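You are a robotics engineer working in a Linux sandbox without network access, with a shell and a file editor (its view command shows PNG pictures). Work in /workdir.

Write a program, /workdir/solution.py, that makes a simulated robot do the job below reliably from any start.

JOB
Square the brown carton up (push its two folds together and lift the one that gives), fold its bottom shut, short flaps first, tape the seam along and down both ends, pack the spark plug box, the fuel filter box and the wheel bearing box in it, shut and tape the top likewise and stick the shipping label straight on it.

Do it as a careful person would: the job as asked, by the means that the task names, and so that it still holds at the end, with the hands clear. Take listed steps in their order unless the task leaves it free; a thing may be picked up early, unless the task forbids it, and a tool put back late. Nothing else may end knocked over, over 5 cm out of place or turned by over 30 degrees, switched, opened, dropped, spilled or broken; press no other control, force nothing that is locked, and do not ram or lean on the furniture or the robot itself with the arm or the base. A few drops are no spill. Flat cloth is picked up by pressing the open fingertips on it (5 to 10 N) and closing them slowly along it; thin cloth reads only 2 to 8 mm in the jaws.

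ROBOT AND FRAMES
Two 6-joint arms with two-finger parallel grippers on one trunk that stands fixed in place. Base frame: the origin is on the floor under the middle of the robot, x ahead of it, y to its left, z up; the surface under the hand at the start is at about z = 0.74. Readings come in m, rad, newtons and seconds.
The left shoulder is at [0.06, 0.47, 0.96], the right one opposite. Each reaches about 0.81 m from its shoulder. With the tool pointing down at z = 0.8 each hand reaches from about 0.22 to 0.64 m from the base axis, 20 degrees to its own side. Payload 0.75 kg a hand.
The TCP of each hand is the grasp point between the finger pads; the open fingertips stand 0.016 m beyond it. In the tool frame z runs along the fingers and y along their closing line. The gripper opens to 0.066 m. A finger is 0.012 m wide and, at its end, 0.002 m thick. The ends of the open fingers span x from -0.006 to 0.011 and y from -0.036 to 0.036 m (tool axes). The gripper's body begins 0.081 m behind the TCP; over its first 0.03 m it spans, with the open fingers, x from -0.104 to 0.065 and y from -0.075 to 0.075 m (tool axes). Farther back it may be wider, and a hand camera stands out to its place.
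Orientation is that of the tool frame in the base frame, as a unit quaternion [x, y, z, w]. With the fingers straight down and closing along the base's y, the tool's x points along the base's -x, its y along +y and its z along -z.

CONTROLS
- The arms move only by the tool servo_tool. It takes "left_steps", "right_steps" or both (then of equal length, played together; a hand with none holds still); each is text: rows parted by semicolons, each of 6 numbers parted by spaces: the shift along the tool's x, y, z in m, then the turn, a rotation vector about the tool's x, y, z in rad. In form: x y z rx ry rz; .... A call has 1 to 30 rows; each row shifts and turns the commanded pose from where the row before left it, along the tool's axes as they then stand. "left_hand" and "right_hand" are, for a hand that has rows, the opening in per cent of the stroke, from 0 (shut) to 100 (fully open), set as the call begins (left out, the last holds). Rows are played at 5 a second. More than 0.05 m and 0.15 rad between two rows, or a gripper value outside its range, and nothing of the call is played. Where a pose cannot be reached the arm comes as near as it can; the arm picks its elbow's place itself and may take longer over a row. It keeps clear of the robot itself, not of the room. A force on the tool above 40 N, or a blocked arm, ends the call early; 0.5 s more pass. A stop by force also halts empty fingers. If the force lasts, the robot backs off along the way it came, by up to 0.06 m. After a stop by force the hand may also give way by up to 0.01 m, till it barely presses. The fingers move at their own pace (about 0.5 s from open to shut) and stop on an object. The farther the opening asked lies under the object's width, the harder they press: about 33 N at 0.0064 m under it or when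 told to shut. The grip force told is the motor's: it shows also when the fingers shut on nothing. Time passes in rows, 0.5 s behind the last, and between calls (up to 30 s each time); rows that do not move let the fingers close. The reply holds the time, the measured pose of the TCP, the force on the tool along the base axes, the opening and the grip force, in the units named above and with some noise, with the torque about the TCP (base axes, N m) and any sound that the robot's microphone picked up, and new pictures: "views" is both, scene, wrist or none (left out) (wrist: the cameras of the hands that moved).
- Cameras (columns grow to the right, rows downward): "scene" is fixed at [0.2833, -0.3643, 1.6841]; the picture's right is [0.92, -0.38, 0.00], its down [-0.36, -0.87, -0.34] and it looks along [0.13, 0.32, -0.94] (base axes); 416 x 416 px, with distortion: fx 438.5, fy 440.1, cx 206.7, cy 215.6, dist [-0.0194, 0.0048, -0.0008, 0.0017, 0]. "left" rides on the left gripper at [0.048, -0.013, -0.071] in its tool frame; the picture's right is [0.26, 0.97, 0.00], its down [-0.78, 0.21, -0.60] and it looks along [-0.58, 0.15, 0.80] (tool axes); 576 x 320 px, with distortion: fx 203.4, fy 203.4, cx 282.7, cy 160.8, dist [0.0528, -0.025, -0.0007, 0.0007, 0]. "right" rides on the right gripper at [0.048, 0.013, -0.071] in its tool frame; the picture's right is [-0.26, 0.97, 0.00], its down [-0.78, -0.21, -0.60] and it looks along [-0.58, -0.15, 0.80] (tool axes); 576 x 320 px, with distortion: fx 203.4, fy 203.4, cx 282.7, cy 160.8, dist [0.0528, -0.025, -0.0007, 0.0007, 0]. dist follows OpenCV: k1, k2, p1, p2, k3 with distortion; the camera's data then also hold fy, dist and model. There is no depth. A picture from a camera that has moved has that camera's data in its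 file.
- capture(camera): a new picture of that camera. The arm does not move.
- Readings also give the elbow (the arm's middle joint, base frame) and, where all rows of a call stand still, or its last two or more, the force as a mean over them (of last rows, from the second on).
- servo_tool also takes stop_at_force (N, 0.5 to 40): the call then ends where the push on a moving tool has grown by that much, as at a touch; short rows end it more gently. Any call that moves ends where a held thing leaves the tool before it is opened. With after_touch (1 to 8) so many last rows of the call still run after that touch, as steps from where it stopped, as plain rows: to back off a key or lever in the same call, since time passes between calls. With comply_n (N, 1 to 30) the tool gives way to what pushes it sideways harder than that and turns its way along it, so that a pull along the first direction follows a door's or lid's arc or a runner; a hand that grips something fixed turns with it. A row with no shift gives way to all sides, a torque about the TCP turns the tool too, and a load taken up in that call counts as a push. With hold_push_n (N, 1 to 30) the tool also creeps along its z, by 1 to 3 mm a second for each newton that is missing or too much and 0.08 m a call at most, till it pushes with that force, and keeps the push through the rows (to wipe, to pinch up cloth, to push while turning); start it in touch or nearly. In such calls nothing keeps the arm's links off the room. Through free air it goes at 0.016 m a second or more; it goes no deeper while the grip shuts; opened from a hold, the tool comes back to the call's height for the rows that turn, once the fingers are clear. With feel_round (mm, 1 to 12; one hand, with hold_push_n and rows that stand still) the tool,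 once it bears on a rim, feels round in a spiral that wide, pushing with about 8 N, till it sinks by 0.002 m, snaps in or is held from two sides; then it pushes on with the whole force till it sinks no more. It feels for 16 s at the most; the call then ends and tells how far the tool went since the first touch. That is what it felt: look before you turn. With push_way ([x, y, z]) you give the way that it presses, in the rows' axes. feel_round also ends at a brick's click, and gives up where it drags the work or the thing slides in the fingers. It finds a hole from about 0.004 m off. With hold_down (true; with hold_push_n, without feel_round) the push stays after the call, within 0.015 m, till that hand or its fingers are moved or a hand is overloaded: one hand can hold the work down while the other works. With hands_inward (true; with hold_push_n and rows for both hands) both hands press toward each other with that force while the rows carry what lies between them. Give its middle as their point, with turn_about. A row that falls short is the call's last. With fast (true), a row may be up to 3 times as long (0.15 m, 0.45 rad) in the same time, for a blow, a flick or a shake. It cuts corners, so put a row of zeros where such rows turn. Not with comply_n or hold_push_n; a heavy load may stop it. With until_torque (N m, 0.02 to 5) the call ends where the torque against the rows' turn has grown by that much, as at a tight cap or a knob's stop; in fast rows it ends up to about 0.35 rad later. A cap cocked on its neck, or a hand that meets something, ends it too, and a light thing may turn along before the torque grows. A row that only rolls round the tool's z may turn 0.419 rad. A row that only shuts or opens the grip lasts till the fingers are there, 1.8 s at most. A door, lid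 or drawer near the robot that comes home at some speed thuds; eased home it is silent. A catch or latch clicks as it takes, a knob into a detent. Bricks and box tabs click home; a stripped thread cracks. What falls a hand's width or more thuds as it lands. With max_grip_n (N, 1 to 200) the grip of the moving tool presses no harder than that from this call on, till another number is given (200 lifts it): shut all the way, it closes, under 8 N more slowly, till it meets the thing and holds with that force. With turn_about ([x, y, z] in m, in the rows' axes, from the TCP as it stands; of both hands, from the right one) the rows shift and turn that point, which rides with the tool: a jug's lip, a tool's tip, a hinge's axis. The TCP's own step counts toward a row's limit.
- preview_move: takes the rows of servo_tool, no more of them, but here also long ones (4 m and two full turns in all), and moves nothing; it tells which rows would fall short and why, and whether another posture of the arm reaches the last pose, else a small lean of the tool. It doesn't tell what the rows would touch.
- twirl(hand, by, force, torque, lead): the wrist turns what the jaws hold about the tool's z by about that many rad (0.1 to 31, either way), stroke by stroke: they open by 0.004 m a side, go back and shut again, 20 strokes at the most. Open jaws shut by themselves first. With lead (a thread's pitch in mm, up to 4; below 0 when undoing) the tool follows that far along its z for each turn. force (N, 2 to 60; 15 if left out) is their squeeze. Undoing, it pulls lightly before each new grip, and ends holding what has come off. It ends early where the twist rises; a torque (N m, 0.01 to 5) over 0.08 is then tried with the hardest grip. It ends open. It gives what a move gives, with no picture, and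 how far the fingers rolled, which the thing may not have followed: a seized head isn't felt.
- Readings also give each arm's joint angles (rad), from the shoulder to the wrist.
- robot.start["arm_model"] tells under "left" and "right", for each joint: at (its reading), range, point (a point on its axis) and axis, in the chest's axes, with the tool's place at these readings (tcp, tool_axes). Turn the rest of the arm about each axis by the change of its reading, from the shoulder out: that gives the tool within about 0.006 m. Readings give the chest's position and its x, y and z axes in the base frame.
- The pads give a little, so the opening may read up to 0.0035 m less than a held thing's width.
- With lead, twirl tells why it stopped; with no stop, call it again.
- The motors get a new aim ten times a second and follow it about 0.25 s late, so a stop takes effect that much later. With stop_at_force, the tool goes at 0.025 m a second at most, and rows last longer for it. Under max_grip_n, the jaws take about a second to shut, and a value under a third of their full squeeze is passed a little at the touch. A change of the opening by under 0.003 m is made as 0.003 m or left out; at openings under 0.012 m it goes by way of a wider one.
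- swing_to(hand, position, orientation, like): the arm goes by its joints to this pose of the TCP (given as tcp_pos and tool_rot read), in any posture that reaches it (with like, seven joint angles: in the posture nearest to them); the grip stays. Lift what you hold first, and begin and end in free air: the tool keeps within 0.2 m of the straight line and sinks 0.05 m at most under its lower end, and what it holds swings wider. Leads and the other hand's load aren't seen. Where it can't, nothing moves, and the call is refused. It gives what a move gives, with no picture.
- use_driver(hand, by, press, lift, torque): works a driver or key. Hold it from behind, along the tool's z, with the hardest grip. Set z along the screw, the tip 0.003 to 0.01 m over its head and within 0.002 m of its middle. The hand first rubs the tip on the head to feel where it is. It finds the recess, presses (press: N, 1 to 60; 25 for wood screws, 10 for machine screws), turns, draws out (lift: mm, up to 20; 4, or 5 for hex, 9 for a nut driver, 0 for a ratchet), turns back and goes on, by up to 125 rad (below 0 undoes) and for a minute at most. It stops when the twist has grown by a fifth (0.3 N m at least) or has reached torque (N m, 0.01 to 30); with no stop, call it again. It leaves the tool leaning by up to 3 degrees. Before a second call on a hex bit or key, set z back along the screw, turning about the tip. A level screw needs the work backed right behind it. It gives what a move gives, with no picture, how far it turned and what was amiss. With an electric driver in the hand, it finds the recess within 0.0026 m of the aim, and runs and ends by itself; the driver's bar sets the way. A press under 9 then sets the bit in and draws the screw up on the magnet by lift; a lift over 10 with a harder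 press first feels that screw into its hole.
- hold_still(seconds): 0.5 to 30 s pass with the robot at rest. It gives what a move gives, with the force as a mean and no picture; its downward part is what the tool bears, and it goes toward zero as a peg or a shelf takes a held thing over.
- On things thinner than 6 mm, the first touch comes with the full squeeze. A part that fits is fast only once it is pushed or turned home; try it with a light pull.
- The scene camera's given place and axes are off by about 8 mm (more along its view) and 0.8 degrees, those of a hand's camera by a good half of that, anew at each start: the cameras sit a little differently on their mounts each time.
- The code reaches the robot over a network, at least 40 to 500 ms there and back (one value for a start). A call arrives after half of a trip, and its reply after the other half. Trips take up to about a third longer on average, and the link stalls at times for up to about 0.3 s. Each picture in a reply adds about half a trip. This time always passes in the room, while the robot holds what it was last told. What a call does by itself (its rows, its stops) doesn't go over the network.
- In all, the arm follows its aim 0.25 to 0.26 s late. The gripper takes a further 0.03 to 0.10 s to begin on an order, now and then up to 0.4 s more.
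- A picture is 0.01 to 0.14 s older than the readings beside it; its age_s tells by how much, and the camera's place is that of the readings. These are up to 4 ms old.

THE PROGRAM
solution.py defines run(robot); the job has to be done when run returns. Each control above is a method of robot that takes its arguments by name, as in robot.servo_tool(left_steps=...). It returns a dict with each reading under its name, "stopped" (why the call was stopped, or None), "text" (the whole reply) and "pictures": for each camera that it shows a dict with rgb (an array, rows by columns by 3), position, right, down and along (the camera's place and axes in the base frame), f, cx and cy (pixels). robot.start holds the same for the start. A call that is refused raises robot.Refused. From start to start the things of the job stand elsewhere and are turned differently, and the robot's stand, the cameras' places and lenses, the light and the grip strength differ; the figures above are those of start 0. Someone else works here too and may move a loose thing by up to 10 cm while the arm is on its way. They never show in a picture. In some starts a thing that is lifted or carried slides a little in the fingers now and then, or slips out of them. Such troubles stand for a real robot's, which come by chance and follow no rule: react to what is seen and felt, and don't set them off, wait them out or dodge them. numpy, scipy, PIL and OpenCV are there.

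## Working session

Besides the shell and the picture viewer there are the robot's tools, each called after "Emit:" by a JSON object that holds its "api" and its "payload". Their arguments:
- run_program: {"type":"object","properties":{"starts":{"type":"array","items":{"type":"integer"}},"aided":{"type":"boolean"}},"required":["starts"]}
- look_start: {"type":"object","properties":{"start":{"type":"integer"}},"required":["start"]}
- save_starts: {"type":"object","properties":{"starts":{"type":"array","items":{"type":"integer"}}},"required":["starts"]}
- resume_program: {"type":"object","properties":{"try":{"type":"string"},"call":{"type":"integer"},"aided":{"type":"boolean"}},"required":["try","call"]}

Start 0 reads:
clock: 0.0
left_tcp_pos: [0.3439, 0.0847, 1.0302]
left_tool_rot: [0.001, 1.0, 0.006, -0.004]
left_ft_force: [0.2, 0.0, 0.0]
left_wrist_torque: [0.0, 0.0, 0.0]
left_grip_width: 0.066
left_gripper_force: 0.1
left_joint angles: [0.935, 0.443, 0.0, 1.045, 0.0, 1.669, 0.934]
left_elbow: [0.168, 0.3231, 1.2051]
right_tcp_pos: [0.3949, -0.2477, 1.0201]
right_tool_rot: [-0.001, 1.0, -0.003, -0.004]
right_ft_force: [-0.1, 0.6, -1.0]
right_wrist_torque: [0.0, 0.02, 0.0]
right_grip_width: 0.066
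right_gripper_force: 0.2
right_joint angles: [0.586, 0.155, 0.0, 1.506, 0.0, 1.491, 0.585]
right_elbow: [0.1479, -0.412, 1.2469]
chest position: [-0.0, -0.0002, 0.9601]
chest axes: [[1.0, 0.0, 0.0], [0.0, 1.0, 0.0], [0.0, 0.0, 1.0]]
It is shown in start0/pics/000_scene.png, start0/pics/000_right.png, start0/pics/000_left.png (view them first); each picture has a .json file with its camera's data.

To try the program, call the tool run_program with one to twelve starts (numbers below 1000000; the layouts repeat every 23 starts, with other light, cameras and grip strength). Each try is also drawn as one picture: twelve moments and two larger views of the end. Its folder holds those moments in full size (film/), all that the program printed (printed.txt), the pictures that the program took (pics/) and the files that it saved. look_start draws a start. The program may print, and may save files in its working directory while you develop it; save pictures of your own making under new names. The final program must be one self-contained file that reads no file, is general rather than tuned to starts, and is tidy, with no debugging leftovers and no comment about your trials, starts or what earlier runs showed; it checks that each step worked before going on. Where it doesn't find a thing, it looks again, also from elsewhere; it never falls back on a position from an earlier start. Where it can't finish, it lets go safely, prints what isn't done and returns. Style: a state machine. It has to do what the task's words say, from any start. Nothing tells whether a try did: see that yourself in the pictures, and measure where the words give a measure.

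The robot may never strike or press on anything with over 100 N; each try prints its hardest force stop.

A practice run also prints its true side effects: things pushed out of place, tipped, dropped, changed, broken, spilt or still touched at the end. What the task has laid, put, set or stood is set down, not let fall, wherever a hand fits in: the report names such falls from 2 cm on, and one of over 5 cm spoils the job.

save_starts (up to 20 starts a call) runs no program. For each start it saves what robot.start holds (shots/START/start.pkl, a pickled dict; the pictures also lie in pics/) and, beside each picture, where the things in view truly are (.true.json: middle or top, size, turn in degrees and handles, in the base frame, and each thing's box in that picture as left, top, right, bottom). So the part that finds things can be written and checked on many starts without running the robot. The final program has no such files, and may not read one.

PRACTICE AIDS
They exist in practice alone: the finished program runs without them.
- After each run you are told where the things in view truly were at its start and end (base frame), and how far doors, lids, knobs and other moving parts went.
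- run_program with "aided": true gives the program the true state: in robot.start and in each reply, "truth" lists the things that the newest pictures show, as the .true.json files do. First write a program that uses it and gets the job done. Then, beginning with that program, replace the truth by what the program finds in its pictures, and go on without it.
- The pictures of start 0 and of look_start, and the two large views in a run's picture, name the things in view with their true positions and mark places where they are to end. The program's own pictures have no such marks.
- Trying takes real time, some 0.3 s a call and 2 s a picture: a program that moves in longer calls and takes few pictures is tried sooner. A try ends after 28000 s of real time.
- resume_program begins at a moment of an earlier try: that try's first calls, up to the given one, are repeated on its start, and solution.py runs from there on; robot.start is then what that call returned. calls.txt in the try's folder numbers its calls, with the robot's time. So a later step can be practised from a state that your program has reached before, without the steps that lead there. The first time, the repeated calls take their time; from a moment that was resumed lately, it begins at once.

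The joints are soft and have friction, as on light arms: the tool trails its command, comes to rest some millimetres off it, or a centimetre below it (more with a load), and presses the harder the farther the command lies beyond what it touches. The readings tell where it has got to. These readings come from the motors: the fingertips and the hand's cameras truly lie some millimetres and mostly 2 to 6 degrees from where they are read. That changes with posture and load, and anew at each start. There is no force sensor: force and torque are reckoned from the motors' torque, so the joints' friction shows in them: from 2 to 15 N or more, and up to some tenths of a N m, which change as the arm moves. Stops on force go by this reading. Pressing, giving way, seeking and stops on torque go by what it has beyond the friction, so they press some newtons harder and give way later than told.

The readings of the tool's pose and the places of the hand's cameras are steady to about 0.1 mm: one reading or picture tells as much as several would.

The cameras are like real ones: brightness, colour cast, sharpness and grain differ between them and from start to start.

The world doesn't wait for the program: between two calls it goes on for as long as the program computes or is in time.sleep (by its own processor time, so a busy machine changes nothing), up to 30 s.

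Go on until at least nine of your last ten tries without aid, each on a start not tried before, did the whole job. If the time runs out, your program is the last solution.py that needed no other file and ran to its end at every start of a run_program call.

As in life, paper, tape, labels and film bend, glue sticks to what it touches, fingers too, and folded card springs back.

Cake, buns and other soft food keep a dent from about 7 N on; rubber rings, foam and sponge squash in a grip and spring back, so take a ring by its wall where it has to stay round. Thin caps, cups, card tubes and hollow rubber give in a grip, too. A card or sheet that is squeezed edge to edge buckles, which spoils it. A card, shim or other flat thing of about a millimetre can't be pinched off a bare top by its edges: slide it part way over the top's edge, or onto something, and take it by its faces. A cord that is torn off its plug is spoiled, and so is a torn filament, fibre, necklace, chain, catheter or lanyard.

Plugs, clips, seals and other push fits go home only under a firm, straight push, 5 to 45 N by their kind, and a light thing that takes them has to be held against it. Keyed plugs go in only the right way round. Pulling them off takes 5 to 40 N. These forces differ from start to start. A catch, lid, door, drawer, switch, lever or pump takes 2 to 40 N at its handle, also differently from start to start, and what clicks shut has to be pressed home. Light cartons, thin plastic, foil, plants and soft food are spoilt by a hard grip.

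```bash
cd /workdir; ls -laR . | head -50; for f in start0/pics/*.json; do echo $f; cat $f; echo; done; nproc; free -g; python3 --version
```

```text
.:
total 16
drwxr-xr-x  4 agent agent 4096 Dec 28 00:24 .
drwxr-xr-x 22 root  root  4096 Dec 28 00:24 ..
drwxr-xr-x  2 agent agent 4096 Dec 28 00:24 pics
drwxr-xr-x  3 agent agent 4096 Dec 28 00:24 start0

./pics:
total 8
drwxr-xr-x 2 agent agent 4096 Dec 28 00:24 .
drwxr-xr-x 4 agent agent 4096 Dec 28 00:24 ..

./start0:
total 12
drwxr-xr-x 3 agent agent 4096 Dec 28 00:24 .
drwxr-xr-x 4 agent agent 4096 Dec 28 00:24 ..
drwxr-xr-x 2 agent agent 4096 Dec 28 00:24 pics

./start0/pics:
total 848
drwxr-xr-x 2 agent agent   4096 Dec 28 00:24 .
drwxr-xr-x 3 agent agent   4096 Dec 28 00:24 ..
-rw-r--r-- 1 agent agent    274 Jan  1  1970 000_left.json
-rw-r--r-- 1 agent agent 300017 Jan  1  1970 000_left.png
-rw-r--r-- 1 agent agent    279 Jan  1  1970 000_right.json
-rw-r--r-- 1 agent agent 252089 Jan  1  1970 000_right.png
-rw-r--r-- 1 agent agent    277 Jan  1  1970 000_scene.json
-rw-r--r-- 1 agent agent 289354 Jan  1  1970 000_scene.png
start0/pics/000_left.json
{"position": [0.2962, 0.07, 1.1022], "right": [-0.2554, 0.9667, 0.0151], "down": [0.7813, 0.1972, 0.5921], "along": [0.5695, 0.1631, -0.8057], "f": 203.4, "cx": 282.7, "cy": 160.8, "fy": 203.4, "dist": [0.0528, -0.025, -0.0007, 0.0007, 0], "model": "radial", "age_s": 0.043}
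start0/pics/000_right.json
{"position": [0.3487, -0.2345, 1.0916], "right": [0.2536, 0.9673, -0.0075], "down": [0.7813, -0.2002, 0.5912], "along": [0.5704, -0.1558, -0.8065], "f": 203.4, "cx": 282.7, "cy": 160.8, "fy": 203.4, "dist": [0.0528, -0.025, -0.0007, 0.0007, 0], "model": "radial", "age_s": 0.027}
start0/pics/000_scene.json
{"position": [0.2833, -0.3643, 1.6841], "right": [0.9238, -0.383, 0.0], "down": [-0.3596, -0.8675, -0.3438], "along": [0.1317, 0.3176, -0.9391], "f": 438.5, "cx": 206.7, "cy": 215.6, "fy": 440.1, "dist": [-0.0194, 0.0048, -0.0008, 0.0017, 0], "model": "radial", "age_s": 0.122}
2
               total        used        free      shared  buff/cache   available
Mem:               3           0           3           0           0           3
Swap:              0           0           0
Python 3.13.15
```

View /workdir/start0/pics/000_scene.png

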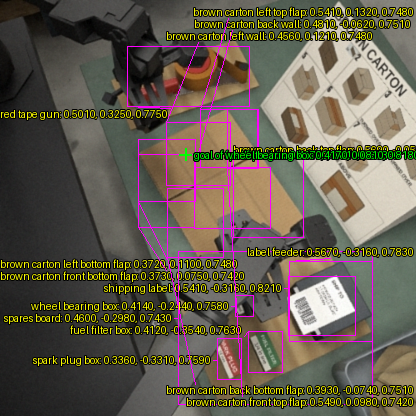

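View /workdir/start0/pics/000_right.png

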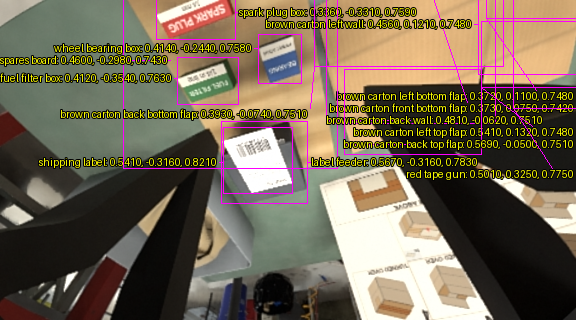

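View /workdir/start0/pics/000_left.png

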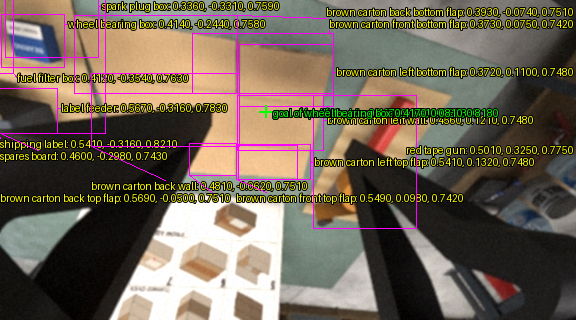

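Emit:
{"api": "save_starts", "payload": {"starts": [0,1,2,3,4,5,6,7,8,9,10,11,12,13,14,15,16,17,18,19]}}

```text
shots/0: start.pkl, pics/000_scene.true.json, pics/000_right.true.json, pics/000_left.true.json
shots/1: start.pkl, pics/000_scene.true.json, pics/000_right.true.json, pics/000_left.true.json
shots/2: start.pkl, pics/000_scene.true.json, pics/000_right.true.json, pics/000_left.true.json
shots/3: start.pkl, pics/000_scene.true.json, pics/000_right.true.json, pics/000_left.true.json
shots/4: start.pkl, pics/000_scene.true.json, pics/000_right.true.json, pics/000_left.true.json
shots/5: start.pkl, pics/000_scene.true.json, pics/000_right.true.json, pics/000_left.true.json
shots/6: start.pkl, pics/000_scene.true.json, pics/000_right.true.json, pics/000_left.true.json
shots/7: start.pkl, pics/000_scene.true.json, pics/000_right.true.json, pics/000_left.true.json
shots/8: start.pkl, pics/000_scene.true.json, pics/000_right.true.json, pics/000_left.true.json
shots/9: start.pkl, pics/000_scene.true.json, pics/000_right.true.json, pics/000_left.true.json
shots/10: start.pkl, pics/000_scene.true.json, pics/000_right.true.json, pics/000_left.true.json
shots/11: start.pkl, pics/000_scene.true.json, pics/000_right.true.json, pics/000_left.true.json
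shots/12: start.pkl, pics/000_scene.true.json, pics/000_right.true.json, pics/000_left.true.json
shots/13: start.pkl, pics/000_scene.true.json, pics/000_right.true.json, pics/000_left.true.json
shots/14: start.pkl, pics/000_scene.true.json, pics/000_right.true.json, pics/000_left.true.json
shots/15: start.pkl, pics/000_scene.true.json, pics/000_right.true.json, pics/000_left.true.json
shots/16: start.pkl, pics/000_scene.true.json, pics/000_right.true.json, pics/000_left.true.json
shots/17: start.pkl, pics/000_scene.true.json, pics/000_right.true.json, pics/000_left.true.json
shots/18: start.pkl, pics/000_scene.true.json, pics/000_right.true.json, pics/000_left.true.json
shots/19: start.pkl, pics/000_scene.true.json, pics/000_right.true.json, pics/000_left.true.json
```

Emit:
{"api": "save_starts", "payload": {"starts": [20,21,22]}}

```text
shots/20: start.pkl, pics/000_scene.true.json, pics/000_right.true.json, pics/000_left.true.json
shots/21: start.pkl, pics/000_scene.true.json, pics/000_right.true.json, pics/000_left.true.json
shots/22: start.pkl, pics/000_scene.true.json, pics/000_right.true.json, pics/000_left.true.json
```

```bash
cd /workdir; ls shots/0 shots/0/pics; cat shots/0/pics/000_scene.true.json; echo; python3 -c "
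import pickle
d=pickle.load(open('shots/0/start.pkl','rb'))
for k,v in d.items():
    if k=='pictures':
        for c,p in v.items():
            print(c,{a:(b.shape if hasattr(b,'shape') and a=='rgb' else b) for a,b in p.items()})
    else: print(k,':',v)
"; pip list 2>/dev/null
```

```text
shots/0:
pics
start.pkl

shots/0/pics:
000_left.json
000_left.png
000_left.true.json
000_right.json
000_right.png
000_right.true.json
000_scene.json
000_scene.png
000_scene.true.json
{"time_s": 0.0, "things": [{"name": "spark plug box", "centre": [0.336, -0.331, 0.759], "size": [0.088, 0.026, 0.026], "yaw": -89.0, "tilt": 0, "foot_top_z": [0.746, 0.772], "box": [217, 338, 241, 379]}, {"name": "brown carton inside", "top": [0.417, 0.081, 0.818], "size": [0.208, 0.138], "yaw": -82.0}, {"name": "fuel filter box", "centre": [0.412, -0.354, 0.763], "size": [0.07, 0.036, 0.034], "yaw": -89.0, "tilt": 0, "foot_top_z": [0.746, 0.78], "box": [248, 331, 282, 372]}, {"name": "wheel bearing box", "centre": [0.414, -0.244, 0.758], "size": [0.048, 0.048, 0.024], "yaw": -89.0, "tilt": 0, "foot_top_z": [0.746, 0.77], "box": [235, 295, 253, 316]}, {"name": "shipping label", "centre": [0.541, -0.316, 0.821], "size": [0.076, 0.114, 0.0], "yaw": -89.0, "tilt": 0, "foot_top_z": [0.82, 0.822], "box": [288, 276, 355, 335]}, {"name": "brown carton left bottom flap", "centre": [0.372, 0.11, 0.748], "handles": [[0.346, 0.082, 0.749]], "moves": "turns", "axis": [0.13, -0.99, 0.03], "pivot": [0.41, 0.115, 0.748], "now": 0.0, "shut_open": [90.0, 0.0], "box": [138, 139, 195, 201]}, {"name": "brown carton front bottom flap", "centre": [0.373, 0.075, 0.742], "handles": [[0.339, 0.106, 0.742]], "moves": "turns", "axis": [-0.13, 0.99, 0.0], "pivot": [0.411, 0.08, 0.742], "now": 0.0, "shut_open": [90.0, 0.0], "box":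 [138, 154, 194, 227]}, {"name": "spares board", "centre": [0.46, -0.298, 0.743], "size": [0.22, 0.35, 0.006], "yaw": -89.0, "tilt": 0, "foot_top_z": [0.74, 0.746], "box": [178, 251, 372, 404]}, {"name": "label feeder", "centre": [0.567, -0.316, 0.783], "size": [0.12, 0.118, 0.075], "yaw": -89.0, "tilt": 0, "foot_top_z": [0.746, 0.821], "box": [289, 261, 372, 341]}, {"name": "brown carton left wall", "centre": [0.456, 0.121, 0.748], "moves": "turns", "axis": [-0.99, -0.13, 0.0], "pivot": [0.466, 0.047, 0.749], "now": 2.0, "shut_open": [90.0, 0.0], "box": [166, 122, 230, 185]}, {"name": "brown carton back bottom flap", "centre": [0.393, -0.074, 0.751], "handles": [[0.368, -0.113, 0.751]], "moves": "turns", "axis": [0.13, -0.99, 0.0], "pivot": [0.431, -0.069, 0.751], "now": 0.0, "shut_open": [90.0, 0.0], "box": [167, 188, 223, 257]}, {"name": "brown carton back wall", "centre": [0.481, -0.062, 0.751], "moves": "turns", "axis": [-0.99, -0.13, 0.0], "pivot": [0.495, -0.171, 0.749], "now": 178.0, "shut_open": [90.0, 0.0], "box": [194, 167, 270, 228]}, {"name": "brown carton left top flap", "centre": [0.541, 0.132, 0.748], "handles": [[0.57, 0.136, 0.748]], "moves": "turns", "axis": [-0.13, 0.99, -0.03], "pivot": [0.503, 0.127, 0.748], "now": 0.0, "shut_open": [90.0, 0.0], "box": [200, 109, 257, 167]}, {"name": "brown carton front top flap", "centre": [0.549, 0.098, 0.742], "handles": [[0.579, 0.102, 0.742]], "moves": "turns", "axis": [0.13, -0.99, 0.0], "pivot": [0.511, 0.093, 0.742], "now": 0.0, "shut_open": [90.0, 0.0], "box": [227, 109, 258, 168]}, {"name": "brown carton back top flap", "centre": [0.569, -0.05, 0.751], "handles": [[0.598, -0.046, 0.751]], "moves": "turns", "axis": [-0.13, 0.99, 0.0], "pivot": [0.531, -0.055, 0.751], "now": 0.0, "shut_open": [90.0, 0.0], "box":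 [233, 155, 303, 237]}, {"name": "red tape gun", "centre": [0.501, 0.325, 0.775], "size": [0.307, 0.125, 0.058], "yaw": 0.0, "tilt": 0, "foot_top_z": [0.746, 0.804], "handles": [[0.408, 0.308, 0.775]], "box": [127, 46, 249, 106]}]}
stopped : None
text : clock: 0.0
left_tcp_pos: [0.3439, 0.0847, 1.0302]
left_tool_rot: [0.001, 1.0, 0.006, -0.004]
left_ft_force: [0.2, 0.0, 0.0]
left_wrist_torque: [0.0, 0.0, 0.0]
left_grip_width: 0.066
left_gripper_force: 0.1
left_joint angles: [0.935, 0.443, 0.0, 1.045, 0.0, 1.669, 0.934]
left_elbow: [0.168, 0.3231, 1.2051]
right_tcp_pos: [0.3949, -0.2477, 1.0201]
right_tool_rot: [-0.001, 1.0, -0.003, -0.004]
right_ft_force: [-0.1, 0.6, -1.0]
right_wrist_torque: [0.0, 0.02, 0.0]
right_grip_width: 0.066
right_gripper_force: 0.2
right_joint angles: [0.586, 0.155, 0.0, 1.506, 0.0, 1.491, 0.585]
right_elbow: [0.1479, -0.412, 1.2469]
chest position: [-0.0, -0.0002, 0.9601]
chest axes: [[1.0, 0.0, 0.0], [0.0, 1.0, 0.0], [0.0, 0.0, 1.0]]
clock : 0.0
left_tcp_pos : [0.3439, 0.0847, 1.0302]
left_tool_rot : [0.001, 1.0, 0.006, -0.004]
left_ft_force : [0.2, 0.0, 0.0]
left_wrist_torque : [0.0, 0.0, 0.0]
left_grip_width : 0.066
left_gripper_force : 0.1
left_joint angles : [0.935, 0.443, 0.0, 1.045, 0.0, 1.669, 0.934]
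left_elbow : [0.168, 0.3231, 1.2051]
right_tcp_pos : [0.3949, -0.2477, 1.0201]
right_tool_rot : [-0.001, 1.0, -0.003, -0.004]
right_ft_force : [-0.1, 0.6, -1.0]
right_wrist_torque : [0.0, 0.02, 0.0]
right_grip_width : 0.066
right_gripper_force : 0.2
right_joint angles : [0.586, 0.155, 0.0, 1.506, 0.0, 1.491, 0.585]
right_elbow : [0.1479, -0.412, 1.2469]
chest position : [-0.0, -0.0002, 0.9601]
chest axes : [[1.0, 0.0, 0.0], [0.0, 1.0, 0.0], [0.0, 0.0, 1.0]]
scene {'position': array([ 0.2833, -0.3643,  1.6841]), 'right': array([ 0.9238, -0.383 ,  0.    ]), 'down': array([-0.3596, -0.8675, -0.3438]), 'along': array([ 0.1317,  0.3176, -0.9391]), 'f': 438.5, 'cx': 206.7, 'cy': 215.6, 'fy': 440.1, 'dist': array([-0.0194,  0.0048, -0.0008,  0.0017,  0.    ]), 'model': 'radial', 'age_s': 0.122, 'rgb': (416, 416, 3)}
right {'position': array([ 0.3487, -0.2345,  1.0916]), 'right': array([ 0.2536,  0.9673, -0.0075]), 'down': array([ 0.7813, -0.2002,  0.5912]), 'along': array([ 0.5704, -0.1558, -0.8065]), 'f': 203.4, 'cx': 282.7, 'cy': 160.8, 'fy': 203.4, 'dist': array([ 0.0528, -0.025 , -0.0007,  0.0007,  0.    ]), 'model': 'radial', 'age_s': 0.027, 'rgb': (320, 576, 3)}
left {'position': array([0.2962, 0.07  , 1.1022]), 'right': array([-0.2554,  0.9667,  0.0151]), 'down': array([0.7813, 0.1972, 0.5921]), 'along': array([ 0.5695,  0.1631, -0.8057]), 'f': 203.4, 'cx': 282.7, 'cy': 160.8, 'fy': 203.4, 'dist': array([ 0.0528, -0.025 , -0.0007,  0.0007,  0.    ]), 'model': 'radial', 'age_s': 0.043, 'rgb': (320, 576, 3)}
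arm_model : {'left': {'at': [0.93585, 0.44366, 0.00017, 1.04528, 0.00017, 1.66784, 0.93393], 'range': [[-3.05433, 3.05433], [-1.81514, 1.22173], [0.0, 0.0], [0.03491, 3.10669], [-3.05433, 3.05433], [-1.8326, 2.19911], [-3.05433, 3.05433]], 'point': [[0.06, 0.47, -0.048], [0.06, 0.47, 0.0], [0.06, 0.47, 0.0], [0.1683, 0.323, 0.2454], [0.2865, 0.1625, 0.2617], [0.3456, 0.0823, 0.2699], [0.3447, 0.0835, 0.1651]], 'axis': [[0.0, 0.0, -1.0], [0.8051, 0.5931, 0.0], [0.0, 0.0, 0.0], [0.8051, 0.5931, 0.0], [-0.5911, 0.8024, -0.0816], [0.8051, 0.5931, -0.0003], [0.0093, -0.0122, 0.9999]], 'slides': [False, False, False, False, False, False, False], 'tcp': [0.3439, 0.0847, 0.0701], 'tool_axes': [[-1.0, 0.0011, 0.0085], [0.0012, 0.9999, 0.0121], [-0.0085, 0.0122, -0.9999]]}, 'right': {'at': [0.58591, 0.15551, 0.0, 1.50622, -0.00035, 1.49086, 0.58399], 'range': [[-3.05433, 3.05433], [-1.81514, 1.22173], [0.0, 0.0], [0.03491, 3.10669], [-3.05433, 3.05433], [-1.8326, 2.19911], [-3.05433, 3.05433]], 'point': [[0.06, -0.47, -0.0481], [0.06, -0.47, 0.0], [0.06, -0.47, 0.0], [0.1477, -0.4118, 0.2872], [0.3137, -0.3016, 0.269], [0.3967, -0.2466, 0.2599], [0.3957, -0.2472, 0.1552]], 'axis': [[0.0, 0.0, 1.0], [-0.553, 0.8332, 0.0], [0.0, 0.0, 0.0], [-0.553, 0.8332, 0.0], [0.8298, 0.5507, -0.0908], [-0.553, 0.8332, -0.0004], [-0.0089, -0.0064, -0.9999]], 'slides': [False, False, False, False, False, False, False], 'tcp': [0.395, -0.2478, 0.0602], 'tool_axes': [[-1.0, -0.0012, 0.0081], [-0.0013, 1.0, -0.0064], [-0.0081, -0.0064, -0.9999]]}}
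```

```bash
cd /workdir; mkdir -p v; python3 -c "
import cv2,numpy as np
im=cv2.imread('shots/0/pics/000_scene.png')
cv2.imwrite('v/a.png',cv2.resize(im,None,fx=3,fy=3,interpolation=cv2.INTER_CUBIC))
ims=[cv2.imread(f'shots/{i}/pics/000_scene.png') for i in range(23)]+[np.zeros((416,416,3),np.uint8)]
for i in range(23): cv2.putText(ims[i],str(i),(5,25),0,0.9,(0,255,255),2)
cv2.imwrite('v/b.png',np.vstack([np.hstack(ims[r*4:r*4+4]) for r in range(3)]))
cv2.imwrite('v/c.png',np.vstack([np.hstack(ims[r*4:r*4+4]) for r in range(3,6)]))
"
```

```text
(no output)
```

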